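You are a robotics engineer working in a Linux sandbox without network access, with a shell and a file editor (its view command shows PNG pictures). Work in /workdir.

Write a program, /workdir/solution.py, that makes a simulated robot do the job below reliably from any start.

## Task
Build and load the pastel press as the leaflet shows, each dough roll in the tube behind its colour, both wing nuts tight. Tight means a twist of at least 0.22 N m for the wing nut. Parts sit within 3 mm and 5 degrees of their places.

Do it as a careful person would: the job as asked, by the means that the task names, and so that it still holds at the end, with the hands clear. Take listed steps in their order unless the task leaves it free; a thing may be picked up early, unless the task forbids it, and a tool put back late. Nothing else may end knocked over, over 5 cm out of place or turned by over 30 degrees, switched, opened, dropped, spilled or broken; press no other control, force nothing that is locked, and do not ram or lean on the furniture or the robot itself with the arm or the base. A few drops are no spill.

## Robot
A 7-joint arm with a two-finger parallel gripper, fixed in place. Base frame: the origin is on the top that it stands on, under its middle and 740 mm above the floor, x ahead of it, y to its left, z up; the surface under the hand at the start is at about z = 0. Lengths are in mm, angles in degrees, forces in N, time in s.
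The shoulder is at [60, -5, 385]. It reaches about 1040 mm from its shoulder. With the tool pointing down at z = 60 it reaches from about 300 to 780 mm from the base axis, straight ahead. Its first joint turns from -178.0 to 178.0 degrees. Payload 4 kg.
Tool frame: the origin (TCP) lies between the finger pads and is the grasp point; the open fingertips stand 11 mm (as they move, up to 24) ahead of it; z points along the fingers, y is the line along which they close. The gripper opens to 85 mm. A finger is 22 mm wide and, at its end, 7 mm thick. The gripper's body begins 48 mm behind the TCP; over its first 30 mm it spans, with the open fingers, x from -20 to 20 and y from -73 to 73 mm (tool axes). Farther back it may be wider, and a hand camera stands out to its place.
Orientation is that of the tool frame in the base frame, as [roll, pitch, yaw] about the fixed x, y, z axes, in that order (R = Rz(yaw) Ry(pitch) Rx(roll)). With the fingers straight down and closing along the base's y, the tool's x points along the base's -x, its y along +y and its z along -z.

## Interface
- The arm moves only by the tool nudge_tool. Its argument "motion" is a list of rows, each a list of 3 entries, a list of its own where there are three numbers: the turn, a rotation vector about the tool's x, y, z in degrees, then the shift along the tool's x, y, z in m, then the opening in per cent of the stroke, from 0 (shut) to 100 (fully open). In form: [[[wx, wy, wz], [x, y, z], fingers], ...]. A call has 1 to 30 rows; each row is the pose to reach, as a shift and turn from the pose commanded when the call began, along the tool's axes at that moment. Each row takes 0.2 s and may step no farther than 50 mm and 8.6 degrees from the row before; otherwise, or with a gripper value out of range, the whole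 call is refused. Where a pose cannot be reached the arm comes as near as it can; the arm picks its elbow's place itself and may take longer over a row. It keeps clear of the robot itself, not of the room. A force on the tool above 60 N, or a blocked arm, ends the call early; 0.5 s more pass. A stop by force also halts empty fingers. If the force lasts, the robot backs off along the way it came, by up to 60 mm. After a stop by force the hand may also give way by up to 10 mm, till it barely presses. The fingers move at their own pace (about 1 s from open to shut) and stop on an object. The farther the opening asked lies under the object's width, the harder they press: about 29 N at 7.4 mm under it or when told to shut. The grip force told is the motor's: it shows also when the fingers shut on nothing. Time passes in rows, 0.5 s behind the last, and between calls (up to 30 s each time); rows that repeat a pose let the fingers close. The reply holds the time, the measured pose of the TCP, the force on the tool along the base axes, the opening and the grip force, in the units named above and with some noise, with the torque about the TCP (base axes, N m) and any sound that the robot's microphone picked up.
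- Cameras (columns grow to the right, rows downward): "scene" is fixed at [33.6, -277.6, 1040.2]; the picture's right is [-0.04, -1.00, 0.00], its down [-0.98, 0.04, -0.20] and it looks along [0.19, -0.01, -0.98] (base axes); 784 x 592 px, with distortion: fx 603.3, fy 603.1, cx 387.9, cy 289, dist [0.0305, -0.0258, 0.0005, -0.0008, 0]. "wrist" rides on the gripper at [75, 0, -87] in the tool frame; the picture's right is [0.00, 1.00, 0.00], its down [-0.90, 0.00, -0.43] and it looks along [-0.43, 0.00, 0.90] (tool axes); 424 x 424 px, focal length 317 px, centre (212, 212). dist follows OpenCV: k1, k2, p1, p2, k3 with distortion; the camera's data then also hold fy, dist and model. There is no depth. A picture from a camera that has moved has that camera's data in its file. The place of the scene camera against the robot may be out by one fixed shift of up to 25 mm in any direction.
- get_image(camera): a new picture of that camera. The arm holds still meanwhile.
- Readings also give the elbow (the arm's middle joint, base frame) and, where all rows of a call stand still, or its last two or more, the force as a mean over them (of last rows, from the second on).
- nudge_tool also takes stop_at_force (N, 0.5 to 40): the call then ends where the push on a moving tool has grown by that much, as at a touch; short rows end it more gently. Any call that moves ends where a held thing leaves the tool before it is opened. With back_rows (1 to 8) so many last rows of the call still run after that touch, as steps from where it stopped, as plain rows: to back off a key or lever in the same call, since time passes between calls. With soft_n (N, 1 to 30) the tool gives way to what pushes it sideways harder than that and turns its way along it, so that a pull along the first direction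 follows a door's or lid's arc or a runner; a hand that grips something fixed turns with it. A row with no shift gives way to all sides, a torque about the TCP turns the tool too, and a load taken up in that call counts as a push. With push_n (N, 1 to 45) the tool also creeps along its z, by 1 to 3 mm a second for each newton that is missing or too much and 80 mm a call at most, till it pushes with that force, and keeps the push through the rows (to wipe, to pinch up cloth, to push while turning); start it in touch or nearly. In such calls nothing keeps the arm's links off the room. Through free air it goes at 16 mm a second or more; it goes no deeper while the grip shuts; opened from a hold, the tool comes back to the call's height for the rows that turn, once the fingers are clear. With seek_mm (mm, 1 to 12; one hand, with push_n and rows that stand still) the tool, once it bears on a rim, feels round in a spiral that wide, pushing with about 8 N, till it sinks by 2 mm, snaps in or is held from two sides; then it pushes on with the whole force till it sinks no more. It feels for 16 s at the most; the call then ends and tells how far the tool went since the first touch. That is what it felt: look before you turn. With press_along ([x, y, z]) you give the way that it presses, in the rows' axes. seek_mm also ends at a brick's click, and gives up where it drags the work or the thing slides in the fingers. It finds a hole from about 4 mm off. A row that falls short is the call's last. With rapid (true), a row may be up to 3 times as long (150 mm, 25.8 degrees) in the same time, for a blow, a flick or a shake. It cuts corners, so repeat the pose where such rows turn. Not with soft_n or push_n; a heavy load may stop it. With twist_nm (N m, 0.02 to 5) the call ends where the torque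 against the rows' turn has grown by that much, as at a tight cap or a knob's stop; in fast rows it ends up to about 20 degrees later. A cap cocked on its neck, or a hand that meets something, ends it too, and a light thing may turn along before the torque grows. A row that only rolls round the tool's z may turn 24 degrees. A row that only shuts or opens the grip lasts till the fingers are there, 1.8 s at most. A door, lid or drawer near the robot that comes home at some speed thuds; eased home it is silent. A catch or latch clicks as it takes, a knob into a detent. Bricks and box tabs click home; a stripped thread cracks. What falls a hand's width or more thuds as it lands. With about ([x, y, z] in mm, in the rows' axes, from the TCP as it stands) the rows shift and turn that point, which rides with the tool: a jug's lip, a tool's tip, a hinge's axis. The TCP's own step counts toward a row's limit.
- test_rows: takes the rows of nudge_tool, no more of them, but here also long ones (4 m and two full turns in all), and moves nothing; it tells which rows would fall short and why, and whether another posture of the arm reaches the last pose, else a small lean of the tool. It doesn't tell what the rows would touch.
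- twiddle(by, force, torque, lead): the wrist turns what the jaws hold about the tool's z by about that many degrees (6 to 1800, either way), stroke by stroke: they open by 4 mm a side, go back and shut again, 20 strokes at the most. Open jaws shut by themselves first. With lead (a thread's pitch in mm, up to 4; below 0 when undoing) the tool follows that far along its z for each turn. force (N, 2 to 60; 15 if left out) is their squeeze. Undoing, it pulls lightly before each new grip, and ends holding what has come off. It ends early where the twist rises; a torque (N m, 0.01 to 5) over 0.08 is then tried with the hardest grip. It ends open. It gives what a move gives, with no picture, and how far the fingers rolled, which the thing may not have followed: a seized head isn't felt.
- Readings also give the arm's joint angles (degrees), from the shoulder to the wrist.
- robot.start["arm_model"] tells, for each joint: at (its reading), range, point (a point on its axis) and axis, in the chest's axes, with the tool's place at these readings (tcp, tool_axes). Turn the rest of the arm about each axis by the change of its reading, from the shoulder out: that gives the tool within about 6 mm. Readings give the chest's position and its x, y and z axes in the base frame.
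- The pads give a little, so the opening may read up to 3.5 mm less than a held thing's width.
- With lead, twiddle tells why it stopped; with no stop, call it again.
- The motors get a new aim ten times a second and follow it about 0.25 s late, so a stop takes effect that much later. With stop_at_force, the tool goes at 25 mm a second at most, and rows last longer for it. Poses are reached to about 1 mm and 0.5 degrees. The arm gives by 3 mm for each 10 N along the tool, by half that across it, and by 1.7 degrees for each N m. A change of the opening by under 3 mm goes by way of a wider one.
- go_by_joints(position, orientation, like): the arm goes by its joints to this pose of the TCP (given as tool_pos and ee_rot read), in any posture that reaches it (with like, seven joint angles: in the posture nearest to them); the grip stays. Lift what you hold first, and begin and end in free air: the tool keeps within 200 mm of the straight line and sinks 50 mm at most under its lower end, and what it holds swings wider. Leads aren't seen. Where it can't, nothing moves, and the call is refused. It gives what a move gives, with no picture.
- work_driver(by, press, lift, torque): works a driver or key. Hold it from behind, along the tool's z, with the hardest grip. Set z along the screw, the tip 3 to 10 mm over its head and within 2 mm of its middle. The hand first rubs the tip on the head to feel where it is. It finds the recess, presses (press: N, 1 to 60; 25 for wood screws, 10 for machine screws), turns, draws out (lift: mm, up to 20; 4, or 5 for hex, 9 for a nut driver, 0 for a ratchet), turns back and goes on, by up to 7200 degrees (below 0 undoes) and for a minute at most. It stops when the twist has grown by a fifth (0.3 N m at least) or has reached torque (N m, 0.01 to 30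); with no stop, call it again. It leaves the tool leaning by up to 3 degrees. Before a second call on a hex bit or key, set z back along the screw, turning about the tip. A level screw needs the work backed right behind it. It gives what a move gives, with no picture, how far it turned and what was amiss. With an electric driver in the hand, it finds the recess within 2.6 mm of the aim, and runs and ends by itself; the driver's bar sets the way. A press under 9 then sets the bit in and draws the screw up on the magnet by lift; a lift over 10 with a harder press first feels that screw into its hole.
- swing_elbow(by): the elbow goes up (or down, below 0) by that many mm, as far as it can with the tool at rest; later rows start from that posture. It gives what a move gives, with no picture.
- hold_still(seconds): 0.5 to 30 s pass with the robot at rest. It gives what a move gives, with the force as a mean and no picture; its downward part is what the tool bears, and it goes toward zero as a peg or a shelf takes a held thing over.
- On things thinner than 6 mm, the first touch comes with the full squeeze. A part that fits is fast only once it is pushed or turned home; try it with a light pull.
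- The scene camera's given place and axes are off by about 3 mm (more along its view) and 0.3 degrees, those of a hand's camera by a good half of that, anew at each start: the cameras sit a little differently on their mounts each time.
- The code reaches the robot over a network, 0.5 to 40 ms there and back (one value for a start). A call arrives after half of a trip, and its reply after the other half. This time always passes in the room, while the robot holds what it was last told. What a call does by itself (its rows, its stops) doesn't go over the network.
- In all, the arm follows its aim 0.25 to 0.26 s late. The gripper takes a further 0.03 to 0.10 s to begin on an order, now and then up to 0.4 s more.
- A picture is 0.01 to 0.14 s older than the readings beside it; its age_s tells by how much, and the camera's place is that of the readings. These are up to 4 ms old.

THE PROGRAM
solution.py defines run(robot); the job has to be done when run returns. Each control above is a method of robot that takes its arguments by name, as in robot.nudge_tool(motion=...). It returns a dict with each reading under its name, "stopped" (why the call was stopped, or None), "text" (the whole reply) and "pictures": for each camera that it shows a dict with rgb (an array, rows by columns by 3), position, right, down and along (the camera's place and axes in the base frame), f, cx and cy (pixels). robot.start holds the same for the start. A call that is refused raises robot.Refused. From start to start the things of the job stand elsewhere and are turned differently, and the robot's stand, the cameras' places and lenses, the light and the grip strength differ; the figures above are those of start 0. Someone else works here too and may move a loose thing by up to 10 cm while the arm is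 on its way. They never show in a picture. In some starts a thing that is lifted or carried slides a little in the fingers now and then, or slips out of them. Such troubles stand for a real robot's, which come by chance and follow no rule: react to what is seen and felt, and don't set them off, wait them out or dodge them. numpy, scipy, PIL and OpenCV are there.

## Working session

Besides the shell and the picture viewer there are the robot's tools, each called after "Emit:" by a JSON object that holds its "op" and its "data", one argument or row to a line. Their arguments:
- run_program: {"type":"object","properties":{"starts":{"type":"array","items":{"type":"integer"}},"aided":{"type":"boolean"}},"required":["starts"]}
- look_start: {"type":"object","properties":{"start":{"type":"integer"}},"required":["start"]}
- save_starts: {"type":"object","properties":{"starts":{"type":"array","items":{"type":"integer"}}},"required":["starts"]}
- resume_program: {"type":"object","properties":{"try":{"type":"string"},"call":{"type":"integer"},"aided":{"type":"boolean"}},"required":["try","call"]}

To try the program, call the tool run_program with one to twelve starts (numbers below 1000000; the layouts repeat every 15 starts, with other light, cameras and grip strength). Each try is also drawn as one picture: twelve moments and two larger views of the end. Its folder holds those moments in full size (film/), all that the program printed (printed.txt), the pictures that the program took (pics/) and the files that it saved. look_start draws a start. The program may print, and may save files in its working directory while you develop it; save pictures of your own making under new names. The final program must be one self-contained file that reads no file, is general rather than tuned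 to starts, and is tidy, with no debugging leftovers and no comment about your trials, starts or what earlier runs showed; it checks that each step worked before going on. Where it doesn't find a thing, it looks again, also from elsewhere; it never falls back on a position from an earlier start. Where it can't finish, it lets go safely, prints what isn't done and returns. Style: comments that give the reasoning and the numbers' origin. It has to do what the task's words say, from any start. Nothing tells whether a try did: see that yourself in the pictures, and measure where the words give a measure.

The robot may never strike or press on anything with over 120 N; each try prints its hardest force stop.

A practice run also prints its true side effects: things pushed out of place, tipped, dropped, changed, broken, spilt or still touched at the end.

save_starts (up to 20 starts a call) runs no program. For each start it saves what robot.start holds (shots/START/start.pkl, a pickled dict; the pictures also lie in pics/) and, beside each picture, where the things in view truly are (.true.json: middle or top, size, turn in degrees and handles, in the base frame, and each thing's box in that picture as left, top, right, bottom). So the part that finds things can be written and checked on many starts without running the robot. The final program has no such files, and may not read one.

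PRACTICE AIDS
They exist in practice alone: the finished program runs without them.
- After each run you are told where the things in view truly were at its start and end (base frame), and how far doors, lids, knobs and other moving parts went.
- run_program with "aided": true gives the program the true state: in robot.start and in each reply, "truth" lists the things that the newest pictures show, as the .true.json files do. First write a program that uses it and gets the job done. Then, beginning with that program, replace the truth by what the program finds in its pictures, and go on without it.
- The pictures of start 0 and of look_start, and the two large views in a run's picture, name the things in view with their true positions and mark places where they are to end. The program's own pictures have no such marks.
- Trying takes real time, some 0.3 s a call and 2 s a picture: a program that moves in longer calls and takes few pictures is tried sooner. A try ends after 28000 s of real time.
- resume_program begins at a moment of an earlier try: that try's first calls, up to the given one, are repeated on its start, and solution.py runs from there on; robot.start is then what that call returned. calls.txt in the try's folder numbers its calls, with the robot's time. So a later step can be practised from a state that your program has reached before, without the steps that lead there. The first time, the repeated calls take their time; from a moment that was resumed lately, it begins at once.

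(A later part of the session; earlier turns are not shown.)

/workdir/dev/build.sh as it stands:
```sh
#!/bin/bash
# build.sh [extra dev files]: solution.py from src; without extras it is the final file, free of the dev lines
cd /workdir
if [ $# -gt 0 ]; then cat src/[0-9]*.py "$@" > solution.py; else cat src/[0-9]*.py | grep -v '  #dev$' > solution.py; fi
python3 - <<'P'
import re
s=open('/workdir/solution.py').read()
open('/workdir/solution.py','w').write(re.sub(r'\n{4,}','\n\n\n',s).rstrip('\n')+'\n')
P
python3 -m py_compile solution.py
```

```bash
cd /workdir && cat src/55_room.py src/60_finding.py
```

```text
# ---------------------------------------------------------------------------
# The room: what stands where, whether the hand fits, and ways from pose to pose.
# ---------------------------------------------------------------------------

SAFE_LEVEL = BOARD_TOP + STUD_TOP + 25    # over the studs, wherever the press may have been put

# The robot's own stand: plate, pedestal, pole with its flange, and the arm's column.
STAND = [box((-95, 122), (-133, 217), (67, 101)), cylinder(113, (0, 67)),
         cylinder(45, (100, 1500), -58, 170), cylinder(50, (100, 440), 60, 0)]
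TABLE = box((-3000, 3000), (-3000, 3000), (-100, 0))
# In the board's frame. Till they are seen, leaflets are taken to lean back from 50 mm behind it all along.
WALL = box((-1500, 1500), (345, 500), (0, 1500))
LEAFLETS = box((-1500, 1500), (0, 340), (-250, 0)).moved(shift(0, 165, 0) @ turn(X, 53))


def clustered(points, spare):
    """The points and their spare room in bunches of 12 neighbours, with a ball round each bunch."""
    bunches, pending = [], [np.arange(len(points))]
    while pending:
        members = pending.pop()
        if len(members) <= 12:
            bunches.append(np.resize(members, 12))
        else:
            order = members[np.argsort(points[members, np.ptp(points[members], axis=0).argmax()])]
            pending += np.split(order, [12 * -(-len(order) // 24)])
    points, spare = points[bunches], spare[bunches]
    middles = points.mean(1)
    return points, spare, middles, (np.linalg.norm(points - middles[:, None], axis=2) + spare).max(1)


@lru_cache(maxsize=None)
def hand_bunches(opening):
    fingers = np.vstack([s.surface(4.5) for s in finger_solids(opening)])
    body = np.vstack([s.surface(10.0 if s.half[2] < 50 else 25.0) for s in body_solids(opening)])
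    # The body's measures are less sure than the fingers', and its points lie farther apart: 4 mm spare.
    return clustered(np.vstack([fingers, body]), np.r_[np.zeros(len(fingers)), np.full(len(body), 4.0)])


@lru_cache(maxsize=None)
def part_bunches(model):
    return clustered(model.surface, np.zeros(len(model.surface)))


class Load:
    """The hand at one opening and what it holds, as bunches of points in the tool frame."""

    def __init__(self, opening, thing=None, grip=None):
        self.thing, bunches = thing, hand_bunches(round(opening))
        if thing is not None:
            points, spare, middles, radii = part_bunches(thing.model)
            carried = apply(inverse(grip), points), spare, apply(inverse(grip), middles), radii
            bunches = map(np.concatenate, zip(bunches, carried))
        self.points, self.spare, self.middles, self.radii = bunches

    def lowest(self, T):
        return (self.points.reshape(-1, 3) @ T[2, :3]).min() + T[2, 3]


class Room:
    def __init__(self, kinematics):
        self.kinematics = kinematics
        self.fixed = STAND + [TABLE]
        self.things = []
        self.board = self.rack = self.clutter = None
        self.press = []         # the base, and the parts that have been put on it

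    def set_board(self, T):
        """Begins an empty room round a board at T."""
        self.board, self.rack = Thing(BOARD, T), Thing(RACK, T @ RACK_PLACE)
        self.things, self.press = [self.board, self.rack], []
        self.fixed = STAND + [TABLE, WALL.moved(T), LEAFLETS.moved(T)]

    def add(self, thing):
        self.things.append(thing)
        if thing.model is BASE:
            self.press = [thing]

    def forget(self, thing):
        self.things = [t for t in self.things if t is not thing]
        self.press = [t for t in self.press if t is not thing]

    def loose(self):
        return [t for t in self.things if t not in (self.board, self.rack, *self.press)]

    def set_clutter(self, clutter):
        self.clutter = clutter
        self.fixed[-1] = clutter

    def move_press(self, T):
        motion = T @ inverse(self.press[0].T)
        for thing in self.press:
            thing.T = motion @ thing.T

    def levels(self, points, *but):
        """The height of what lies under each point, be it the table or a flat part."""
        heights = np.zeros(len(points))
        for thing in self.things:
            if thing not in but and thing.model.radius > 40:
                slab = thing.solids()[0]
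                x, y, z = (slab.T[:3, i] for i in range(3))
                top = slab.T[:3, 3] + z * np.sign(z[2]) * slab.half[2]
                level = top[2] - (points - top)[:, :2] @ z[:2] / z[2]
                on = np.c_[points[:, :2], level] - top
                over = (np.abs(on @ x) < slab.half[0]) & (np.abs(on @ y) < slab.half[1])
                heights = np.where(over, np.maximum(heights, level), heights)
        return heights

    def in_rack(self, thing):
        """Whether the thing stands in one of the rack's holes, which go right through."""
        if abs(thing.T[2, 2]) < 0.9 or thing.model.name not in RACK_ROWS:
            return False
        x, y, _ = np.abs(apply(inverse(self.rack.T), thing.middle))
        return np.hypot(np.abs(x - np.array(RACK_COLUMNS)).min(), min(y, abs(y - RACK_ROWS["tube"]))) < 6

    def rack_top(self, thing):
        return self.rack.solids() if self.in_rack(thing) else []

    def solids(self, *but):
        return [s for t in self.things if t not in but for s in t.solids()]

    def gaps(self, poses, load, but, reach):
        """The room between the load at these poses and each solid that comes within reach of it."""
        poses = np.array(poses)
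        axes, places = poses[:, :3, :3].transpose(0, 2, 1), poses[:, None, :3, 3]
        middles = load.middles @ axes + places
        flat = np.ascontiguousarray(middles.reshape(-1, 3).T)
        low, high, radii = flat.min(1), flat.max(1), np.tile(load.radii, len(poses))
        for solid in self.fixed + self.solids(load.thing, *but):
            middle = solid.T[:3, 3]
            outside = np.maximum(np.maximum(low - middle, middle - high), 0)
            if math.sqrt(outside @ outside) < solid.radius + reach + 30:
                i, k = np.divmod(np.flatnonzero(solid.distance(flat.T) - radii < reach), len(load.radii))
                if len(i):
                    points = load.points[k] @ axes[i] + places[i]
                    yield (solid.distance(points.reshape(-1, 3)) - load.spare[k].ravel()).min()

    def gap(self, T, load, *but):
        """The room round the load, up to 10 mm."""
        return min([10, *self.gaps([T], load, but, 10)])

    def clear(self, poses, load, margin, *but):
        return all(gap >= margin for gap in self.gaps(poses, load, but, margin))

    def free(self, poses, load, margin, *but, slack=0):
        return all(self.kinematics.slack(T) > slack for T in poses) and self.clear(poses, load, margin, *but)

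    def swing(self, A, B, step):
        """Poses from A to B with the joints turning evenly, which keeps them within their limits."""
        a, b = self.kinematics.shape(A), self.kinematics.shape(B)
        if a is None or b is None:
            return straight(A, B, step)
        fine = [self.kinematics.tool(q) for q in np.linspace(a, b, 12)]
        longest = max(max(np.linalg.norm(move) / step, np.linalg.norm(rotation) / 7.5)
                      for move, rotation in map(difference, fine, fine[1:]))
        return [self.kinematics.tool(q) for q in np.linspace(a, b, int(11 * longest) + 2)[1:]]

    def way_up(self, T, load, level=SAFE_LEVEL):
        """Corners of a way from T to where the load is over that level, or None."""
        rise = level - load.lowest(T)
        if rise <= 0:
            return [T]
        # A pose that is already too near something, or a limit, may be left in any way that is no worse.
        margin, slack = min(self.gap(T, load), 8) - 1, min(self.kinematics.slack(T) - 1, 0)
        outward = heading(T[:3, 3] - self.kinematics.shoulder)
        # Straight up; else slanting, as close to the shoulder or far from it; else out from under
        # something first.
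        for level_first, aside in ((0, 0), (0, 50), (0, 110), (1, 40), (1, 90), (1, 150)):
            for bearing in (0, 180, 45, -45, 90, -90, 135, -135)[:8 if aside else 1]:
                side = pose(apply(turn(Z, outward + bearing), aside * X))
                corners = [T] + [side @ T] * level_first + [shift(0, 0, rise) @ side @ T]
                legs = (straight(A, B, 14) for A, B in zip(corners, corners[1:]))
                if (self.free(corners[-1:], load, 10, slack=slack)
                        and all(self.free(leg, load, margin, slack=slack) for leg in legs)):
                    return corners
        return None

    def way_across(self, A, B, load):
        """Corners of a way between two high poses, or None."""
        routes, a, b = [[A, B]], self.kinematics.shape(A), self.kinematics.shape(B)
        if a and b:
            # A wide swing may graze the wall or the stand's pole: then the arm is drawn in on the way.
            drawn_in = self.kinematics.tool([(a[0] + b[0]) / 2, 10, 100, 70, 0, (a[5] + b[5]) / 2])
            C, D = (self.kinematics.tool([0.75 * q[0], *q[1:]]) for q in (a, b))
            routes += [[A, drawn_in, B], [A, C, drawn_in, B], [A, drawn_in, D, B]]
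        margin = min(self.gap(A, load) - 1, 8)
        for corners in routes:
            if all(self.clear(self.swing(C, D, 25), load, margin) for C, D in zip(corners, corners[1:])):
                return corners
        return None

    def way(self, A, B, load, step):
        """Poses from A to B that keep the load clear of everything, or None."""
        if difference(A, B)[0] @ difference(A, B)[0] < 150 ** 2 or min(load.lowest(A), load.lowest(B)) > SAFE_LEVEL:
            direct = self.swing(A, B, 20)
            if self.clear(direct, load, 12):
                return self.swing(A, B, step)
        for level in SAFE_LEVEL + np.array([0, 60, 120]):
            up, down = self.way_up(A, load, level), self.way_up(B, load, level)
            across = up and down and self.way_across(up[-1], down[-1], load)
            if across:
                # The arm cuts corners by what it lags, a row or two, so each corner is held.
                poses = [P for C, D in zip(up, up[1:]) for P in straight(C, D, 25) + [D]]
                poses += [P for C, D in zip(across, across[1:]) for P in self.swing(C, D, step) + [D]]
                return poses + [P for C, D in zip(down[::-1], down[-2::-1]) for P in straight(C, D, 25) + [D]]
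        return None


# ---------------------------------------------------------------------------
# Finding: colours tell where a part may be, and its edges tell whether it is.
# ---------------------------------------------------------------------------

COLOURS = {BASE: ("green",), SLAB: ("white",), BLOCK: ("walnut",), BAR: ("steel",),
           TUBE: ("brass",), ROLL: DOUGH, RAM: ("black",), NUT: ("steel", "skylit")}
NUT_TOP = np.vstack([circle(0, 0, NUT_HEIGHT, r, 3)[0] for r in (7, 10)]
                    + [line((12 * side, 0, 20), (22 * side, 0, 22), 1)[0] for side in (-1, 1)])
NUT_SIDE = np.vstack([circle(x, z, 0, 3.5, 2)[0][:, (0, 2, 1)] for x, z in ((-18, 18), (-14, 9), (0, 6), (14, 9), (18, 18))])
LABEL = box((-80, 80), (-9.5, 9.5), (-1, 1))    # the strip with the colour chips


def stance(model, rotation):
    """The pose in which the part, turned like that, rests on z = 0 with its middle over the origin."""
    T = rotation @ pose(-model.middle)
    return shift(0, 0, -apply(T, model.surface)[:, 2].min()) @ T


# The ways a part can rest, each with the turn about the vertical after which it looks the same.
# A ram lies on its head's rim and its stem's end, 3.5 mm lower over 26 mm: 7.7 degrees.
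STANCES = {model: [(stance(model, np.eye(4)), 0 if model.is_round else 180)] for model in COLOURS}
STANCES[TUBE].append((stance(TUBE, turn(Y, 90)), 180))
STANCES[ROLL].append((stance(ROLL, turn(Y, 90)), 180))
STANCES[RAM] += [(stance(RAM, turn(Y, 180)), 0), (stance(RAM, turn(Y, 82.3)), 360)]
# A nut lies on its hub's side, level or with a wing dipping by 15 degrees, or on both wings and the hub's rim.
STANCES[NUT] += [(stance(NUT, turn(Y, tilt) @ turn(Z, 90 + dip)), 360) for tilt, dip in ((90, 0), (90, -15), (90, 15), (126, 0))]


def colours_of(thing):
    return (thing.colour,) if thing.colour else COLOURS[thing.model]


class Map:
    """A level grid of places, for pooling what several views show."""

    def __init__(self, T, x, y, step):
        self.T, self.step = T, step
        u, v = np.meshgrid(np.arange(*x, step), np.arange(*y, step))
        self.places = apply(T, np.dstack([u, v, 0 * u]))

    def cells(self, points):
        """Row and column of the places nearest to the points."""
        corner = apply(inverse(self.T), self.places[0, 0])
        return np.round((apply(inverse(self.T), points) - corner)[..., 1::-1] / self.step).astype(int)

    def holds(self, point):
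        cell = self.cells(point)
        return (cell >= 0).all() and (cell < self.places.shape[:2]).all()

    def pool(self, views, hidden, colours, z):
        """The mean likeness at that height over the views, and where any of them sees it.

        Views agree on a place only if it is in the thing, so this is about its cross-section.
        """
        total, count = np.zeros((2,) + self.places.shape[:2], np.float32)
        for view, mask in zip(views, hidden):
            pixels = view.project(self.places + z * Z)
            seen = view.inside(pixels) & (view.sample(pixels, mask) == 0)
            total += seen * view.sample(pixels, view.likeness(colours))
            count += seen
        return total / np.maximum(count, 1), count > 0

    def match(self, layers, yaws, count):
        """The best places and yaws for a pattern: [(picture, solid, weight in it, weight round it)]."""
        reach = int((max(np.linalg.norm(s.T[:2, 3]) + np.hypot(*s.half[:2]) for _, s, _, _ in layers) + 15) / self.step)
        u, v = np.meshgrid(*[np.arange(-reach, reach + 1) * self.step] * 2)
        best, turned = np.zeros((2,) + self.places.shape[:2])
        for yaw in yaws:
            score = 0
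            for picture, solid, inside, around in layers:
                grid = apply(turn(Z, -yaw), np.dstack([u, v, 0 * u])) + solid.T[2, 3] * Z
                distance = solid.distance(grid)
                inner, ring = distance < 0, (distance > 3) & (distance < 15)
                kernel = inside * inner / inner.sum() + around * ring / ring.sum()
                score += cv2.filter2D(picture, -1, kernel.astype(np.float32), borderType=cv2.BORDER_CONSTANT)
            best, turned = np.maximum(best, score), np.where(score > best, yaw, turned)
        peaks = np.argwhere((best == ndimage.maximum_filter(best, int(20 / self.step) | 1)) & (best > 0.15))
        peaks = sorted(map(tuple, peaks), key=lambda i: -best[i])[:count]
        return [flat_pose(*self.places[i][:2], 0, heading(self.T[:3, 0]) + turned[i]) for i in peaks]


def find_board(views):
    """The pose of the wooden board on the green table, or None."""
< truncated lines 291-292 >
...and + STAND) for view in views]
    wood, green = (grid.pool(views, hidden, colours, BOARD_TOP)[0] for colours in (WOODS, ("green",)))
    found = []
    # The floor is of wood too, but has no green round it. What is hidden counts neither way.
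    for T in grid.match([(wood, BOARD.solids[0], 0.7, -1), (green, BOARD.solids[0], -0.3, 0.5)], range(0, 180, 2), 5):
        T = fit(views, BOARD, T, (15, 15, 0.01, 0.01, 0.01, 2), STAND, (12, 8, 5, 3, 2, 1.5))
        inner, outer = (apply(T, BOARD.points * (1 + s / 380, 1 + s / 115, 1)) for s in (-8, 8))
        borders = [v.sample(v.project(inner), v.likeness(WOODS)) * v.sample(v.project(outer), v.likeness(("green",)))
                   * v.sees(outer) for v in views]
        found.append((np.max(borders, 0).mean(), T))
    share, T = max(found, key=lambda entry: entry[0], default=(0, None))
    if share < 0.4:
        return None
    # Its y is to point away from the robot, to the leaflets.
    return T if apply(inverse(T), (0, 0, 0))[1] < 0 else T @ turn(Z, 180)


def colour_match(views, thing, others):
    """How well the part's colour fills its outline and stays within it, up to 1."""
    fill, spill = [], []
    for view in views:
        own = view.cover(thing.solids())
        if own.any():
            likeness = view.likeness(colours_of(thing))
            pixels = np.argwhere(cv2.erode(own, np.ones((3, 3))))
            pixels = pixels[::len(pixels) // 600 + 1]
            far = view.eye + 2000 * view.ray(pixels[:, ::-1])
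            front = np.max([solid.crossing(far, view.eye) for solid in thing.solids()], 0)
            fill.append(likeness[tuple(pixels[view.sees(far + front[:, None] * (view.eye - far), others)].T)])
            ring = cv2.dilate(own, np.ones((13, 13))) > cv2.dilate(own, np.ones((5, 5)))
            ring &= cv2.dilate(view.cover(view.hand + others), np.ones((3, 3))) == 0
            # Round a part there is table or wood, unlike round the drawings on the leaflets.
            spill.append(np.maximum(likeness, 0.5 * (1 - view.likeness(GROUND)))[ring])
    if not fill:
        return 0.0
    fill, spill = (np.concatenate(part).sum() / (sum(map(len, part)) + 10) for part in (fill, spill))
    # The base is the table's colour.
    return fill - (0 if thing.model is BASE else spill)


class Finder:
    """Finds parts in views, given what is known of the room."""

    def __init__(self, room):
        self.room = room

    def others(self, thing):
        return STAND + self.room.solids(thing, self.room.board, self.room.rack)

    def facing(self, views, thing):
        """The views that show some of the thing."""
        points = apply(thing.T, thing.model.surface[::7])
        return [v for v in views if v.sees(points, STAND).mean() > 0.25]

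    def underside(self, thing):
        """The thing's lowest points, and the levels of what lies under them."""
        points = apply(thing.T, thing.model.surface)
        if thing.model.radius > 40:
            low = points[thing.model.surface[:, 2] < 0.5]
        else:
            low = points[points[:, 2] < points[:, 2].min() + 1.5]
        return low, np.full(len(low), BOARD_TOP) if self.room.in_rack(thing) else self.room.levels(low, thing)

    def rested(self, thing):
        """The thing's pose set on what lies under it, and how far from that it may be."""
        if thing.is_propped:
            return thing.T, (6, 6, 6, 10, 10, 10)
        low, levels = self.underside(thing)
        if thing.model.radius > 40 and (np.ptp(levels) > 1 or thing.model is BASE):
            return thing.T, (6, 6, 3, 4, 4, 6)
        x, y, z = thing.T[2, :3]        # the way up in the part; x y tells which of a nut's wings dips
        rest = min((R for R, _ in STANCES[thing.model]), key=lambda R: abs(R[2, 2] - z) + abs(R[2, 0] * R[2, 1] - x * y))
        along = thing.T @ inverse(rest)
        T = flat_pose(*thing.middle[:2], np.median(levels), heading(along[:3, 0])) @ rest
        # Only a lying part can well bridge two levels.
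        bridging = np.ptp(levels) > 1 and abs(T[2, 2]) < 0.9
        spin = 0.01 if thing.model.is_round and abs(T[2, 2]) > 0.9 else 10     # it can't be seen then
        return T, (6, 6, 3, 8, 8, spin) if bridging else (6, 6, 0.4, 0.05, 0.05, spin)

    def leanings(self, model, seed):
        """The poses in which a long part may rest there: flat, or tipped over an edge under it."""
        low, levels = self.underside(Thing(model, seed))
        low = np.c_[low[:, :2] - seed[:2, 3], np.ones(len(low))]
        downhill = unit(-(levels - levels.mean()) @ low[:, :2])
        poses = []
        # Its underside is the plane over all these levels that is lowest at its weight, which is
        # tried 8 mm to either side as its place is not sure yet.
        for weight in (-8 * downhill, 8 * downhill):
            gx, gy, z = optimize.linprog([*weight, 1], -low, -levels, bounds=[(-0.5, 0.5)] * 2 + [(0, 99)]).x
            T = pose((*seed[:2, 3], z)) @ turn(np.degrees(np.arctan([gy, -gx, 0]))) @ pose(axes=seed[:3, :3])
            if not poses or np.abs(T - poses[0]).max() > 0.05:
                poses.append(T)
        return poses

    def refine(self, views, thing, reaches=(5, 3, 2, 1.5, 1.5)):
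        """Fits the thing to the views; gives how well it then matches them, up to 1."""
        others = self.others(thing)
        for stage in (reaches[:-2], reaches[-2:]):
            T, spread = self.rested(thing)
            if len(views) == 1:
                spread = np.minimum(spread, (6, 6, 1, 0.3, 0.3, 10))    # one view tells little of height and tilt
            thing.T = fit(views, thing.model, T, spread, others + self.room.rack_top(thing), stage)
        return self.score(views, thing)

    def score(self, views, thing):
        others = self.others(thing)
        edges = support(views, thing.model, thing.T, others + self.room.rack_top(thing))[0]
        return edges * np.sqrt(max(colour_match(views, thing, others), 0))

    def seeds(self, views, model, colours, grid, count):
        """Rough level poses where these colours lie in the model's shape."""
        hidden = [cv2.dilate(v.cover(v.hand + self.others(None)), np.ones((5, 5))) for v in views]
        if model is BASE:
            label, chips = (grid.pool(views, hidden, c, PLATE_TOP + 5)[0] for c in (DOUGH, DOUGH[:3]))
            labels = grid.match([(label, LABEL, 0.6, -0.6), (chips, LABEL, 1, -1.5)], range(0, 180, 3), count)
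            return [T @ turn(Z, flip) @ shift(0, -CHIP_Y, 0) for T in labels for flip in (0, 180)]
        ground, seen = grid.pool(views, hidden, GROUND, BOARD_TOP)
        if model.radius > 40:
            picture, body = grid.pool(views, hidden, colours, model.size[2])[0], model.solids[0]
            return grid.match([(picture, body, 1, -1), (seen - ground, body, 0, -0.4)], range(0, 180, 3), count)
        # Whichever way a small part rests on the table, board or rack, one of these heights cuts it.
        picture = np.max([grid.pool(views, hidden, colours, z)[0] for z in (12, 20, 30)], 0)
        disc = cylinder(10, (-1, 1))
        spots = grid.match([(picture, disc, 1, -0.7), (seen - ground, disc, 0, -0.6)], [0], count)
        if model in (TUBE, ROLL):
            holes = [self.room.rack.T @ shift(x, RACK_ROWS[model.name], -BOARD_TOP) for x in RACK_COLUMNS]
            spots += [T for T in holes if grid.holds(T[:3, 3])]
        if model is NUT:
            side = box((-20, 20), (-9, 9), (-1, 1))
            layers = [(picture, side, 0.5, -0.5), (seen - ground, side, 0.5, -0.5), (ground, side, 0, 0.5)]
            lying = (pose(T[:3, 3]) for T in grid.match(layers, range(0, 180, 30), count))
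            spots += [T for T in lying if all(np.linalg.norm((T - U)[:2, 3]) > 9 for U in spots)]
        return spots

    def blots(self, views, model, colour, grid, count):
        """Things of that model and colour, put wherever the views agree on its colour, on the press too."""
        thing, heights = Thing(model, None, colour), np.arange(12, TUBE_TOP + 12, 9)
        hidden = [cv2.dilate(v.cover(v.hand + self.confusing(thing)), np.ones((3, 3))) for v in views]
        layers = np.array([grid.pool(views, hidden, colours_of(thing), z)[0] for z in heights])
        layers[heights > 50] *= np.linalg.norm(grid.places - self.room.press[0].T[:3, 3], axis=2) < 130
        ground, seen = grid.pool(views, hidden, GROUND, BOARD_TOP)
        body, yaws = (model.solids[0], range(0, 180, 6)) if model.radius > 40 else (cylinder(9, (-1, 1)), [0])
        for T in grid.match([(layers.max(0), body, 1, -0.7), (seen - ground, body, 0, -0.6)], yaws, count):
            row, column = np.maximum(grid.cells(T[:3, 3]) - 2, 0)
            # One view alone agrees with itself at any height; then the lowest is taken.
            z = heights[np.argmax(layers[:, row:row + 5, column:column + 5].mean((1, 2)) - 0.001 * heights)]
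            yield Thing(model, shift(0, 0, z) @ T @ pose(-model.middle), colour)

    def confusing(self, thing):
        """The solids whose colours might pass for a fallen thing's: all but the plain ones it may lie on."""
        base = self.room.press[0]
        plain = [t for t in self.room.things if t.model in (BOARD, RACK, BASE, BLOCK) and t.model is not thing.model]
        label = LABEL.moved(base.T @ shift(0, CHIP_Y, PLATE_TOP))
        return STAND + self.room.solids(thing, *plain) + base.solids()[-2:] + [label]

    @staticmethod
    def colour_maps(views, colours, hiding):
        """For each view: 2 where it shows these colours, 0 where it shows the ground, 0.6 where it is hidden."""
        hidden = [cv2.dilate(v.cover(v.hand + hiding), np.ones((3, 3))) for v in views]
        # A part's shaded sides may have lost their colour, but they aren't table or wood either.
        return [np.where(mask, 0.6, v.likeness(colours) + 1 - v.likeness(GROUND)) for v, mask in zip(views, hidden)]

    def centred(self, views, maps, model, seed, rest, yaws):
        """The pose near the seed at which a small part, resting like that, is fullest of its colour."""
        offsets = np.array([(x, y, 0) for x in range(-14, 15, 2) for y in range(-14, 15, 2)])
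        start = self.rested(Thing(model, seed @ rest))[0]
        points = model.surface[::len(model.surface) // 90 + 1]
        if model is NUT:
            # Only what faces up looks like steel; the rest mirrors what the nut lies on.
            points = NUT_TOP if rest[2, 2] > 0.9 else NUT_SIDE
        best = -1, start
        for yaw in yaws:
            T = moved_about(start, seed[:3, 3], np.r_[0, 0, 0, 0, 0, yaw])
            pixels = [v.project(apply(T, points) + offsets[:, None]) for v in views]
            fill = sum(np.where(v.inside(p), v.sample(p, m), 0.6).mean(1) for v, p, m in zip(views, pixels, maps))
            if fill.max() > best[0]:
                best = fill.max(), pose(offsets[fill.argmax()]) @ T
        return best[1]

    def restings(self, views, thing, seed):
        """Rough poses near the seed for each way in which a small part can rest."""
        maps = self.colour_maps(views, colours_of(thing), self.others(thing))
        # A lying ram's outline is nearly as full with its ends swapped, so each half turn gives a pose.
        return [self.centred(views, maps, thing.model, seed, rest, range(period or 1)[half:half + 180:12])
                for rest, period in STANCES[thing.model] for half in range(0, period or 1, 180)]

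    def slants(self, views, thing):
        """Rough poses of a thing that may lie any way, the best first: its outlines are slid over its colour."""
        model, middle = thing.model, thing.middle
        offsets, windows = np.array(list(product(range(-20, 21, 2), repeat=3))), []
        for view, picture in zip(views, self.colour_maps(views, colours_of(thing), self.confusing(thing))):
            centre, scale = view.project(middle), view.focal[0] / np.linalg.norm(middle - view.eye)
            side, wider = (2 * int((model.radius + more) * scale) + 1 for more in (3, 35))
            picture = cv2.getRectSubPix(picture - 0.6, (wider, wider), tuple(centre))
            windows.append((view, tuple(centre), side, picture, view.project(middle + offsets) - centre + wider // 2))
        # A flat part comes down on its face, if not level; only a ram has two different ends.
        steepest, poses = 180 if model is RAM else 90 if model.is_round else 30, []
        for yaw, tilt in product(range(0, 360, 15), range(0, steepest + 1, 15)):
            T, covered = pose(middle) @ turn(Z, yaw) @ turn(Y, tilt) @ pose(-model.middle), 0
            for view, centre, side, picture, pixels in windows:
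                outline = view.cover([solid.moved(T) for solid in model.solids]).astype(np.float32)
                covered += view.sample(pixels, cv2.filter2D(picture, -1, cv2.getRectSubPix(outline, (side, side), centre)))
            poses.append((covered.max(), pose(offsets[covered.argmax()]) @ T))
        return [T for _, T in sorted(poses, key=lambda entry: -entry[0])]

    def refine_freely(self, views, thing):
        """Like refine, but the thing counts as propped if it fits clearly better at some slant."""
        best, tried, starts = (self.refine(views, thing), thing.T, thing.is_propped), [], []
        for T in self.slants(views, thing):
            length = T[:3, 2 if thing.model.is_round else 0]
            if len(tried) < 8 and all(angle_between(length, other) > 12 for other in tried):
                tried.append(length)
                starts.append((T, True))
        if thing.model is NUT:
            starts += product(self.restings(views, thing, pose(thing.middle * (1, 1, 0))), (False, True))
        for thing.T, thing.is_propped in starts:
            score = self.refine(views, thing, (7, 5, 3, 2, 1.5, 1.5)) - 0.08 * thing.is_propped
            best = max(best, (score, thing.T, thing.is_propped), key=lambda entry: entry[0])
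        score, thing.T, thing.is_propped = best
        return score

    def candidates(self, views, model, colour, grid, count):
        """Things of that model and colour as the views show them, with their scores, the best first."""
        wanted, found = Thing(model, None, colour), []
        for seed in self.seeds(views, model, colours_of(wanted), grid, count):
            showing = self.facing(views, Thing(model, seed))
            if not showing:
                continue
            poses = self.leanings(model, seed) if model.radius > 40 else self.restings(showing, wanted, seed)
            things = [Thing(model, T, colour) for T in poses]
            tried = [(self.refine(showing, thing, (7, 5, 3, 2, 1.5, 1.5)), thing) for thing in things]
            score, thing = max(tried, key=lambda entry: entry[0])
            # A chance likeness seldom falls on one of the rack's holes, but an empty one is as black as a ram.
            found.append((score * (1.7 if model is not RAM and self.room.in_rack(thing) else 1), thing))
        return sorted(found, key=lambda entry: -entry[0])
```

```bash
cd /workdir && cat src/62_clutter.py src/65_hand.py src/70_looking.py
```

```text
class Clutter:
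    """What else stands on the table, such as leaflets and cloths: whatever hides its green in all views."""

    radius = 3000.0

    def __init__(self, views, room):
        self.T = room.board.T
        self.grid = Map(self.T, (-840, 840), (-600, 350), 6)
        ground = np.zeros(self.grid.places.shape[:2], bool)
        if room.clutter:
            ground |= room.clutter.ground
        for view in views:
            pixels = view.project(self.grid.places)
            known = cv2.dilate(view.cover(STAND + room.solids()), np.ones((7, 7)))
            bare = np.maximum(view.likeness(("green",)), known) * (1 - view.cover(view.hand))
            ground |= view.inside(pixels) & (view.sample(pixels, bare) > 0.5)
        # Green in a leaflet's drawings is no table, and a stain of paint is no obstacle.
        self.ground = ndimage.binary_closing(ndimage.binary_opening(ground, iterations=1), iterations=3)
        y = apply(inverse(self.T), self.grid.places)[..., 1]
        # Behind the board stand leaflets that lean back at 50 degrees, up to 250 mm; a heap of cloth is 70.
        behind = np.cumsum(~self.ground & (y > 135), 0) > 0
        depth = ndimage.maximum_filter1d(np.cumsum(behind, 0) * self.grid.step, 9, axis=1)
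        heights = np.maximum(np.minimum(1.35 * depth, 270), 70 * (~self.ground & (y <= 135)))
        # The distance to it from each cell: within each layer first, then through the layers below.
        beside = np.array([cv2.distanceTransform((heights <= z).astype(np.uint8), cv2.DIST_L2, 5).clip(0, 99)
                           for z in range(0, 330, self.grid.step)])
        layers = [np.hypot(beside[k::-1], np.arange(k + 1.0, dtype=np.float32)[:, None, None]).min(0)
                  for k in range(len(beside))]
        self.clearance = (np.dstack(layers) - 0.5) * self.grid.step

    def distance(self, points):
        cells = np.c_[self.grid.cells(points), np.round(points[:, 2] / self.grid.step).astype(int)]
        return self.clearance[tuple(np.clip(cells, 0, np.array(self.clearance.shape) - 1).T)]

    def doubt(self, thing):
        """Takes back the ground that a thing seemed to hide: aslant, that reaches 60 mm beyond it."""
        self.ground &= np.linalg.norm(self.grid.places - thing.middle, axis=2) > thing.model.radius + 60

    def is_bare(self, points):
        """Whether the table or the board was seen under each point."""
        return self.ground[tuple(np.clip(self.grid.cells(points), 0, np.array(self.ground.shape) - 1).T)]


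# ---------------------------------------------------------------------------
# The hand: moving through the room with or without a part.
# ---------------------------------------------------------------------------

class Hand:
    def __init__(self, arm, room):
        self.arm, self.room = arm, room
        self.held = None        # the thing between the fingers
        self.grip = None        # the tool's pose in that thing's frame
        self.face = None        # where the pads bear on it
        self.bumped = False     # whether it has met anything since it was gripped

    def load(self):
        return Load(self.arm.opening, self.held, self.grip)

    def holding(self):
        """Whether the part still keeps the fingers from closing as far as they were asked to."""
        return (self.held is not None and "left the tool" not in (self.arm.stopped or "")
                and self.arm.opening > self.arm.asked + 0.45 * self.face.squeeze)

    def mind_the_part(self):
        if self.held:
            self.held.T = self.arm.T @ inverse(self.grip)
            if not self.holding():
                raise Trouble(f"the {self.held} slipped out of the fingers")

    def travel(self, T, roughly=False):
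        """Goes to a pose in free air, round whatever is known to be in the way."""
        arm = self.arm
        for attempt in range(2 if roughly else 3):
            if attempt or self.drift() > 25:
                self.straighten()
            way = self.room.way(arm.aim, T, self.load(), 32 if self.held else 45)
            if way is None:
                snap('noway', T)  #dev
                raise Trouble("there is no free way")
            arrived = arm.follow(way)
            self.mind_the_part()
            if arrived:
                return
            note('travel short', arm.stopped, arm.joints)  #dev
            if arm.stopped:
                raise Trouble(f"the arm was {arm.stopped}")
        if not roughly:
            raise Trouble("the arm can't get there")

    def drift(self):
        """How far the arm's posture is from the one that the ways are planned with."""
        planned = self.room.kinematics.joints(self.arm.T)
        return 0 if planned is None else (np.abs(planned - self.arm.joints) * (0, 0, 0.55, 0, 0.55, 0, 1)).max()

    def rise(self, level):
        """Takes the hand and its load up over that level; False if that can't be done."""
        corners = self.room.way_up(self.arm.aim, self.load(), level)
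        return corners is not None and all(self.arm.line(T) for T in corners[1:])

    def straighten(self):
        """Takes the planned posture again, high up, since the tool may stray meanwhile."""
        note('straighten', self.arm.joints)  #dev
        arm = self.arm
        if self.rise(SAFE_LEVEL + 50):
            unwound = straight(arm.aim, arm.aim @ turn(Z, 0.4 * arm.joints[6]))
            if abs(arm.joints[6]) > 160 and self.room.clear(unwound, self.load(), 8):
                arm.follow(unwound)
            if self.room.kinematics.slack(arm.aim) > 0:
                try:
                    arm.by_joints(arm.aim)
                except arm.robot.Refused:
                    pass        # the present posture has to do
        self.mind_the_part()

    def feel(self, T, force, step):
        """Goes straight to T, that many mm a row; False if it met something with that force first."""
        arrived = self.arm.line(T, step, stop_at_force=force)
        self.mind_the_part()
        if not arrived and not self.arm.stopped:
            raise Trouble("the arm can't get there")
        return arrived

    def go(self, T, step=12.0):
        """Goes straight to T, where nothing should be in the way."""
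        arrived = self.arm.line(T, step)
        self.mind_the_part()
        if not arrived:
            raise Trouble(f"the arm was {self.arm.stopped}" if self.arm.stopped else "the arm can't get there")

    def let_go(self):
        """Opens the fingers just clear of the part, and draws them back along themselves."""
        self.arm.set_fingers(self.arm.opening + 9)
        self.held = None
        # After a push the arm may end some mm off, which does no harm here.
        if not self.arm.line(self.arm.T @ shift(0, 0, -45), 12) and self.arm.stopped:
            raise Trouble(f"the arm was {self.arm.stopped}")

    def camera(self, T):
        """The hand camera as it would stand with the tool at T."""
        lens, hiding = self.arm.lens, hand_in_view(T, self.arm.opening)
        if self.held:
            hiding += [s.moved(T @ inverse(self.grip)) for s in self.held.model.solids]
        return Camera(T @ MOUNT, lens.focal, lens.centre, lens.size, hiding)

    def picture(self):
        """A picture from the hand camera, in which what the hand holds counts as part of the hand."""
        view = self.arm.picture()
        if self.held:
            self.held.T = view.tool @ inverse(self.grip)
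            view.hand = view.hand + self.held.solids()
        return view

    def see_grip(self, view, lifted=True):
        """Measures how the part lies in the fingers; False if the view doesn't show it there.

        To the camera, a small part that sits lower looks much like one that sits farther back. So
        its place along the pads is taken before it is lifted, and only how far it slid down after.
        A long part may swing by its own weight, a small one only when it is bumped.
        """
        thing, tool = self.held, view.tool
        hand, view.hand = view.hand, hand_in_view(tool, self.arm.opening)
        is_long = thing.model.radius > 40
        # Flat pads let it swing about the line that joins them; one taken askew may turn flat against them.
        askew = 0.2 + abs(angle_between((thing.T @ self.face.frame)[:3, 2], tool[:3, 1]) - 90)
        if lifted:
            spread = (1.5 if is_long else 0.05, 0.2, 0.8, askew, 2 if is_long or self.bumped else 0.1, askew)
            down = unit(tool[2, 1] * tool[:3, 1] - Z)
            slips = [(slide * down, 0) for slide in np.arange(0, 16, 1.5)]
            if is_long or self.bumped:
                slides = (0, 3, 6, 9) if is_long else (-2, 0, 2)
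                slips += [(slide * down, swing) for slide in slides for swing in (-12, -8, -4, 4, 8, 12)]
        else:
            spread = (1.0, 0.3, 0.5 if is_long else 0.05, askew, 0.1, 1 if is_long else 0.1)
            slips = [(x * tool[:3, 0], 0) for x in (0, -1.5, 1.5)]
        pads, options = apply(tool, (0, 0, 16)), []
        hiding = [] if lifted else self.room.rack_top(thing)
        for n, (slide, swing) in enumerate(slips):
            T = moved_about(thing.T, pads, np.r_[slide, swing * tool[:3, 1]])
            T = fit([view], thing.model, T, spread, hiding, (4, 2.5, 1.5, 1.5), tool[:3, :3], pads)
            # Most often nothing has slipped, so anything else has to fit clearly better.
            options.append((support([view], thing.model, T, hiding)[0] - 0.07 * (n > 0), T))
        score, T = max(options, key=lambda option: option[0])
        note('in hand' if lifted else 'gripped', '%.2f %.2f'%(options[0][0], score), np.r_[difference(tool @ shift(0, 0, 16), T @ inverse(thing.T) @ tool @ shift(0, 0, 16))], truly(thing))  #dev
        show('hand', view, [Thing(thing.model, T)])  #dev
        view.hand = hand
        # The pads hide all but a dozen points of a small part's edges.
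        is_there = score > (0.25 if is_long else 0.14)
        if is_there:
            thing.T, self.grip = T, inverse(T) @ tool
        return is_there


# ---------------------------------------------------------------------------
# Looking: where to hold the camera, and keeping track of where the things are.
# ---------------------------------------------------------------------------

# What there is to find, large parts first, since they hide and carry the small ones.
PARTS = ([(model, None) for model in (BASE, BLOCK, BAR, SLAB)] + [(TUBE, None)] * 4
         + [(ROLL, colour) for colour in DOUGH] + [(RAM, None)] * 4 + [(NUT, None)] * 2)
# A part that is there scores 0.5 to 0.9, a chance likeness seldom over 0.4.
PLAIN, SURE, LIKELY, GONE = 0.52, 0.43, 0.28, 0.1
OVERVIEW = 390.0        # from this far a picture spans 520 mm, and a roll is 12 pixels thick
CLOSE = 210.0           # the fingertips are then still 75 mm from what is looked at
LEANS = (0, 12, 24, 36, 48)
# Places in the board's frame: those that cover its surroundings, and those between and beyond them.
SURVEY = ((300, 40), (0, 40), (-300, 40), (-300, -160), (0, -160), (300, -160))
WIDER = ((500, -200), (500, 100), (150, 110), (-150, 110), (-500, 100), (-500, -200), (-150, -260), (150, -260))


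class Scout:
    def __init__(self, hand):
        self.hand, self.arm, self.room = hand, hand.arm, hand.room
        self.finder = Finder(self.room)
        self.reviews = 0
        self.mirages = []       # likenesses of parts that a close look didn't bear out

    def look(self, points, distance, hiding=(), unlike=(), wrist=None, leans=LEANS):
        """A picture of the points, leaning by as nearly the first of the leans as will do, or None.

        It is taken from another side than the views in unlike, and with the last joint near wrist.
        """
        kinematics, target = self.room.kinematics, np.mean(points, 0)
        now, options = self.arm.joints, []
        sides = [unit(view.eye - target) for view in unlike]
        for lean in leans:
            for bearing in range(0, 360, 30) if lean else [0]:
                eye = pose(target) @ turn(Z, bearing) @ turn(Y, lean) @ shift(0, 0, distance)
                alike = sum(max(36 - angle_between(eye[:3, 2], side), 0) for side in sides)
                for roll in range(0, 360, 30):
                    T = eye @ turn(Z, roll) @ turn(X, 180) @ inverse(MOUNT)
                    slack = kinematics.slack(T)
                    if slack > 4:
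                        q = kinematics.joints(T)
                        effort = 0.04 * np.abs(q - now).max() if wrist is None else 0.3 * abs(q[6] - wrist)
                        options.append((abs(lean - leans[0]) + 2 * alike + effort + 0.4 * max(20 - slack, 0), T))
        load, best = self.hand.load(), (np.inf, None)
        if not self.room.way_up(self.arm.aim, load):
            snap('noway', self.arm.aim)  #dev
            raise Trouble("there is no free way")
        for cost, T in sorted(options, key=lambda option: option[0]):
            if cost >= best[0]:
                break
            cost += 80 * (1 - self.hand.camera(T).sees(points, hiding).mean())
            if cost < best[0] and self.room.free([T], load, 15) and self.room.way(self.arm.aim, T, load, 45):
                best = cost, T
        if best[1] is None:
            return None
        self.hand.travel(best[1], roughly=True)
        return self.hand.picture()

    def overview(self, places):
        """Pictures from high over these places; for one that the robot stands on, from beside it."""
        views = []
        for place in places:
            inward = unit((self.room.board.T[:3, 3] - place) * (1, 1, 0))
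            steps = (place + way * inward for way in range(0, 400, 20))
            place = next((p for p in steps if STAND[0].distance(np.r_[p[:2], 85]) > 30), place)
            views.append(self.look(np.array([place]), OVERVIEW))
        return [view for view in views if view]

    def on_board(self, spots):
        return [apply(self.room.board.T, (x, y, 0)) for x, y in spots]

    def find_the_board(self):
        """Sets the board from the scene camera's pictures, moving the arm aside if it hides it."""
        arm = self.arm
        view = View(arm.robot.start["pictures"]["scene"])
        # The wrist may start near its limit, where turning either way would look the same to the plans.
        arm.line(arm.aim @ turn(Z, 0.4 * arm.joints[6]))
        for bearing in (35, -35, 0, None):
            view.remove_cast(colour_cast([view]))
            T = find_board([view])
            if T is not None:
                return self.room.set_board(T)
            if bearing is not None:
                # Higher than anything on the table, and too close in to meet the wall.
                arm.follow(self.room.swing(arm.aim, turn(Z, bearing) @ shift(380, 0, 380) @ turn(X, 180), 40))
                view = arm.picture("scene")
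        raise Trouble("the board isn't to be seen")

    def survey(self):
        """Finds everything, and how the hand camera sits on its mount. Gives views of the press."""
        room = self.room
        self.find_the_board()
        self.arm.cast = 0.0
        views = self.overview(self.on_board(SURVEY))
        if len(views) < 2:
            raise Trouble("the camera can't be brought over the board")
        self.arm.cast = colour_cast(views)
        for view in views:
            view.remove_cast(self.arm.cast)
        T = find_board(views)
        if T is not None:
            room.set_board(T)
        self.take_stock(views, SURE)
        if not room.press:
            views += self.overview(self.on_board(WIDER))
            self.take_stock(views, LIKELY)
        if not room.press:
            raise Trouble("the press base isn't to be found")
        close = self.calibrate(views)
        self.complete(views + close)
        return views + close

    def review(self, near):
        """Looks over the table again, first round that place: what has gone is searched for."""
        room = self.room
        # Each time from other places, 55 mm round the first ones, in case something was hidden.
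        self.reviews += 1
        aside = apply(turn(Z, 137 * self.reviews), 55 * X)
        places = [near * (1, 1, 0)] + [place + aside for place in self.on_board(SURVEY)]
        views = self.overview(places)
        views += self.measure_press()
        for thing in sorted(room.loose(), key=lambda t: -t.model.radius):
            showing = self.finder.facing(views, thing)
            if showing and self.finder.refine(showing, thing) < (SURE if thing.model.radius > 40 else LIKELY):
                note('gone', thing)  #dev
                room.forget(thing)
        self.complete(views, aside)

    def complete(self, views, aside=0):
        """Finds the parts that are missing, looking farther round if need be."""
        self.take_stock(views, SURE)
        if self.missing():
            views = views + self.overview([place + aside for place in self.on_board(WIDER)])
            self.take_stock(views, LIKELY)
        self.room.set_clutter(Clutter(views, self.room))
        for model, colour in self.missing():
            self.search(views, model, colour)
        note('missing', [m.name for m, c in self.missing()], [(str(t), truly(t)) for t in self.room.loose() if wrong(t)])  #dev
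        show('survey', views, self.room.things)  #dev

    def search(self, views, model, colour):
        """Looks closely at what has a lost part's colour: it may have fallen into a hole, or onto the press."""
        for thing in sorted(self.finder.blots(views, model, colour, self.whole_map(), 5), key=self.letdowns)[:2]:
            view = self.look(np.array([thing.middle]), CLOSE + 0.7 * model.radius)
            blot = Thing(model, thing.T)
            if view and self.inspect(thing, [view]) and self.is_new(thing):
                self.room.add(thing)
                return self.room.set_clutter(Clutter(views, self.room))
            self.mirages.append(blot)

    def letdowns(self, thing):
        """How often a close look has been in vain for such a part in that place."""
        return sum(m.model is thing.model and np.linalg.norm(m.middle - thing.middle) < 8 for m in self.mirages)

    def missing(self):
        parts = list(PARTS)
        for thing in self.room.things:
            if (thing.model, thing.colour) in parts:
                parts.remove((thing.model, thing.colour))
        return parts

    def whole_map(self):
        return Map(self.room.board.T, (-720, 720), (-420, 280), 3)

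    def take_stock(self, views, least):
        """Adds the missing parts that the views show with at least that score."""
        missing = self.missing()
        for model, colour in dict.fromkeys(missing):
            wanted = missing.count((model, colour))
            for score, thing in self.finder.candidates(views, model, colour, self.whole_map(), wanted + 3):
                if wanted and score - 0.2 * self.letdowns(thing) > least and self.is_new(thing):
                    note('found', thing, round(score, 2), desc(thing.T))  #dev
                    self.room.add(thing)
                    wanted -= 1

    def is_new(self, thing):
        """Whether the thing's place isn't taken by something known."""
        core = apply(thing.T, thing.model.middle + 0.5 * (thing.model.surface[::5] - thing.model.middle))
        solids = STAND + self.room.solids(self.room.board, self.room.rack)
        return np.mean(np.min([solid.distance(core) for solid in solids], 0) < 0) < 0.2

    def around_press(self, wrists):
        """Views of the press from different sides, with the last joint near these angles."""
        base, views = self.room.press[0], []
        points = apply(base.T, [(x, y, z) for x in STUDS for y, z in ((-55, 10), (55, 10), (0, STUD_TOP))])
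        for wrist in wrists:
            view = self.look(points, 300, STAND, views, wrist)
            views += [view] if view else []
        return views

    def calibrate(self, survey):
        """Fits the camera's mount to the large parts, seen with the hand turned well apart."""
        room = self.room
        views = self.around_press((-100, 0, 100))
        base, large = room.press[0], [t for t in room.press + room.loose() if t.model.radius > 40]
        for _ in range(2):
            spreads = [self.finder.rested(thing)[1] for thing in large] + [(3, 3, 0.01, 0.01, 0.01, 1)] * 2
            base.T = fit_tall(survey + views, BASE, base.T, spreads[0], self.finder.others(base))[0]
            self.arm.correction = calibrate(survey + views, large + [room.board, room.rack], spreads)
            note('mount', *difference(np.eye(4), self.arm.correction), 'base', desc(base.T))  #dev
        for thing in room.things:
            if thing.model.radius < 40:
                self.finder.refine(self.finder.facing(survey + views, thing), thing)
        return views

    def look_at(self, thing, unlike=(), leans=LEANS):
        points = apply(thing.T, thing.model.surface)
        points = points[points[:, 2] > points[:, 2].max() - 8]
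        view = self.look(points[::len(points) // 40 + 1], CLOSE + 0.7 * thing.model.radius,
                         self.finder.others(thing), unlike, leans=leans)
        if view is None:
            if thing in self.room.loose():
                self.doubt(thing)
            raise Trouble(f"the camera can't be brought to the {thing}")
        return view

    def confirm(self, thing):
        """Measures the thing in close views from two sides; it is forgotten if they don't show it."""
        views, score = [], 1.0
        while len(views) < 2 and score > GONE:
            views.append(self.look_at(thing, views))
            score = self.finder.refine(views, thing, (9, 6, 4, 2, 1.5, 1.5))
            note('confirm', thing, score, truly(thing))  #dev
        if score <= GONE or (score < PLAIN and not self.inspect(thing, views)):
            show('unconfirmed', views, [thing])  #dev
            self.doubt(thing)
            raise Trouble(f"the {thing} isn't where it was")

    def inspect(self, thing, views):
        """Measures a thing that may lie any way, from three sides in all; False if it isn't there."""
        while len(views) < 3:
            views = views + [self.look_at(thing, views)]
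        score = self.finder.refine_freely(views, thing)
        note('inspect', thing, score, thing.is_propped, thing.middle, thing.T[:3, 2], truly(thing))  #dev
        show('inspect', views, [thing])  #dev
        return score > (SURE + LIKELY) / 2

    def doubt(self, thing):
        """Forgets a thing that may have been a chance likeness, and with it the ground it seemed to hide."""
        self.mirages.append(thing)
        self.room.forget(thing)
        self.room.clutter.doubt(thing)

    def see_press(self, view):
        """Follows the press as it creeps on the table; False if the view doesn't show it there."""
        room, group = self.room, Group(self.room.press)
        others = STAND + room.solids(room.board, room.rack, self.hand.held, *room.press)
        # One view tells its height and tilt far less well than they are known.
        T = fit([view], group, room.press[0].T, (1, 1, 0.01, 0.01, 0.01, 0.7), others, (6, 4, 2, 1.5, 1.5))
        score = support([view], group, T, others)[0]
        note('press', round(score, 2), np.r_[difference(room.press[0].T, T)][[0, 1, 5]], truly(room.press[0]))  #dev
        if score > 0.45:
            room.move_press(T)
        return score > 0.45

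    def fit_press(self, views, T):
        """The base's best pose near T in the views and its support, with its parts riding on it."""
        room, base = self.room, self.room.press[0]
        riders = [s.moved(T @ inverse(base.T)) for t in room.press[1:] for s in t.solids()]
        others = STAND + riders + room.solids(room.board, room.rack, self.hand.held, *room.press)
        return fit_tall(views, BASE, T, (4, 4, 2, 2, 2, 4), others)

    def measure_press(self):
        """Takes the press's pose anew from three sides, after finding it if need be. Gives the views."""
        room, base = self.room, self.room.press[0]
        # A part that has fallen on the base hides its edges, so less will do once no better place is found.
        for places, least in (((), 0.55), (SURVEY, 0.5), (WIDER, 0.45), (None, 0.4)):
            views = self.around_press((None, None, None))
            T, score = self.fit_press(views, base.T) if len(views) > 1 else (base.T, 0)
            note('measure press', round(score, 2), desc(T), np.r_[difference(base.T, T)])  #dev
            if score > least:
                room.move_press(T)
                return views
            if places is not None:
                views += self.overview(self.on_board(places))
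                things, room.things = room.things, [t for t in room.things if t not in room.press]
                seeds = self.finder.seeds(views, BASE, None, self.whole_map(), 2)
                poses = [T for seed in seeds for T in self.finder.leanings(BASE, seed)]
                room.things = things
                fits = [self.fit_press(views, T) for T in poses] + [(base.T, 0.45)]
                room.move_press(max(fits, key=lambda entry: entry[1])[0])
        raise Trouble("the press isn't to be found")

    def read_chips(self, views):
        """The colours of the chips in front of the bores: each of the four dough colours is on one."""
        base, votes = self.room.press[0], np.zeros((len(BORES), len(DOUGH)))
        for view, (i, x) in product(views, enumerate(BORES)):
            points = apply(base.T, [(x + u, CHIP_Y + v, PLATE_TOP + 1) for u in (-8, 0, 8) for v in (-3, 0, 3)])
            pixels = view.project(points[view.sees(points, self.finder.others(None))])
            votes[i] += [view.sample(pixels, view.likeness((colour,))).sum() for colour in DOUGH]
        bores, colours = optimize.linear_sum_assignment(votes, maximize=True)
        note('chips', [DOUGH[k] for k in colours], votes[bores, colours], votes.sum(1))  #dev
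        # Three chips that are read beyond doubt leave no choice for the fourth.
        if np.sort(votes[bores, colours])[1] < 4:
            raise Trouble("the colour chips can't be read")
        return [DOUGH[k] for k in colours]

    def shows_roll(self, roll):
        """Whether the roll's top is seen 17 mm down its tube."""
        # From straight above, an empty tube's floor passes for white; aslant, its brass wall for yellow.
        leans, colour = ((17, 21), "pale") if roll.colour == "white" else ((0, 6, 12, 17, 21), roll.colour)
        view = self.look_at(roll, leans=leans)
        self.see_press(view)
        top = apply(roll.T, np.vstack([circle(0, 0, ROLL.size[2], r)[0] for r in (2, 3.5, 5)]))
        mouth = apply(inverse(roll.T), top + (view.eye - top) * (TUBE_TOP - ROLL_TOP) / (view.eye - top)[:, 2:])
        pixels = view.project(top[np.hypot(mouth[:, 0], mouth[:, 1]) < 6])
        score = view.sample(pixels, view.likeness((colour,))).sum() / (len(pixels) + 1)
        note('check', roll, score, len(pixels), np.median(view.sample(pixels, view.tone), 0))  #dev
        show('check', view, [])  #dev
        return score > 0.3

    def shows_seated(self, part, sides):
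        """Whether views from that many sides show the part in its place in the press. It is measured."""
        views, seat = [], part.T
        for _ in range(sides):
            # Straight from above, a tube shows only a glaring rim.
            views.append(self.look_at(part, views, (24, 12, 36, 48) if part.model.is_round else LEANS))
            self.see_press(views[-1])
        spread = (1, 1, 0.1, 0.05, 0.05, 1) if sides == 1 else (1, 1, 1.5, 1.5, 1.5, 1)
        part.T = fit(views, part.model, seat, spread, self.finder.others(part))
        score, (move, rotation) = self.finder.score(views, part), difference(seat, part.T)
        note('check', part, score, np.r_[move, rotation], truly(part))  #dev
        show('check', views, [part])  #dev
        part.T = seat @ flat_pose(*move[:2], 0, rotation[2])
        return score > 0.35 and np.hypot(*move[:2]) < 3 and abs(move[2]) < 1.6 and np.hypot(*rotation[:2]) < 2.5
```

```bash
cd /workdir && dev/build.sh dev/log.py && cat dev/lib.py | head -30 && (timeout 560 python3 dev/mock.py 019_start72 2>&1 | tail -40)
```

```text
import glob,pickle,sys
for f in sorted(glob.glob('/workdir/src/[0-9]*.py')): exec(compile(open(f).read(),f,'exec'))
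exec(open('/workdir/dev/log.py').read())
_snap=snap
def note(*a): pass
def show(*a): pass
def snap(*a): pass
np.set_printoptions(precision=2,suppress=True,linewidth=200)
def L(f): return pickle.load(open(f,'rb'))
def save(f,im): cv2.imwrite(f,np.clip(im,0,255).astype('u1')[...,::-1])
def draw(v,things,s=2,others=(),crop=None,label=None):
    im=cv2.resize(np.clip(v.rgb,0,255).astype('u1'),None,fx=s,fy=s,interpolation=cv2.INTER_CUBIC)
    allp=[]
    for t in things:
        ot=[q for u in things if u is not t for q in u.solids()]+list(others)
        P,px,n=v.contour(t.model,t.T,ot)
        if not len(P): continue
        allp.append(px)
        o,w=v.find_edges(px,n,1.5)
        for p,oo,ww in zip(px,o,w):
            q=np.round((p+0.5)*s-0.5).astype(int)
            c=(0,255,0) if ww>0 and abs(oo)<0.5 else ((255,255,0) if ww>0 and abs(oo)<1.2 else (255,0,0))
            im[q[1]:q[1]+1+(s>2),q[0]:q[0]+1+(s>2)]=c
    if crop:
        c=v.project(things[0].middle)*s; h=crop*s//2
        im=np.pad(im,((h*2,h*2),(h*2,h*2),(0,0)))
        c=np.clip(c,-h,424*s+h).astype(int)+2*h
        im=im[c[1]-h:c[1]+h,c[0]-h:c[0]+h].copy()
    if label: cv2.putText(im,label,(3,12),0,0.45,(255,0,255))
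    return im
survey done 22 []
dragged -92.00 [46.98 17.1   0.  ] 10 10 [46.99 17.1   0.11] [0 0 0] [0 0 0] None
dragged -92.00 [30.  0.  0.] 10 10 [30.   -0.    0.08] [0 0 0] [0 0 0] None
-- slab 30.65 True [[-0.14  0.   -0.99]
 [ 2.51  0.   28.39]]
-- block 80.02 False [[  0.28   0.    -0.96]
 [-94.98   0.    30.38]]
-- block 20.88 True [[  0.     0.    -1.  ]
 [-18.     0.    26.08]]
-- tube 21.84 True [[ 0.17  0.   -0.98]
 [-2.48  0.   59.59]]
-- tube 14.91 True [[ 0.    0.   -1.  ]
 [-0.    0.   59.81]]
-- tube 14.71 True [[ 0.    0.   -1.  ]
 [-0.    0.   59.81]]
-- tube 14.81 True [[ 0.    0.   -1.  ]
 [-0.    0.   59.81]]
-- white roll 14.45 True [[ 0.    0.   -1.  ]
 [-0.    0.   44.55]]
-- blue roll 14.46 True [[ 0.    0.   -1.  ]
 [-0.    0.   44.55]]
-- brown roll 14.79 True [[ 0.    0.   -1.  ]
 [-0.    0.   44.55]]
-- yellow roll 21.23 True [[ 0.    0.   -1.  ]
 [-0.    0.   44.55]]
-- ram 20.94 True [[ 0.    0.   -1.  ]
 [-0.    0.   50.31]]
-- ram 14.64 True [[ 0.    0.   -1.  ]
 [-0.    0.   50.31]]
-- ram 14.95 True [[ 0.    0.   -1.  ]
 [-0.    0.   50.31]]
-- ram 22.20 True [[ 0.17  0.   -0.98]
 [-3.01  0.   50.04]]
-- bar 24.04 True [[  0.     0.    -1.  ]
 [-18.     0.    28.25]]
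-- wing nut 26.93 True [[ 0.    0.   -1.  ]
 [-0.    0.   26.81]]
-- wing nut 35.77 True [[ 0.    0.   -1.  ]
 [-0.    0.   26.81]]
undone:  494
```

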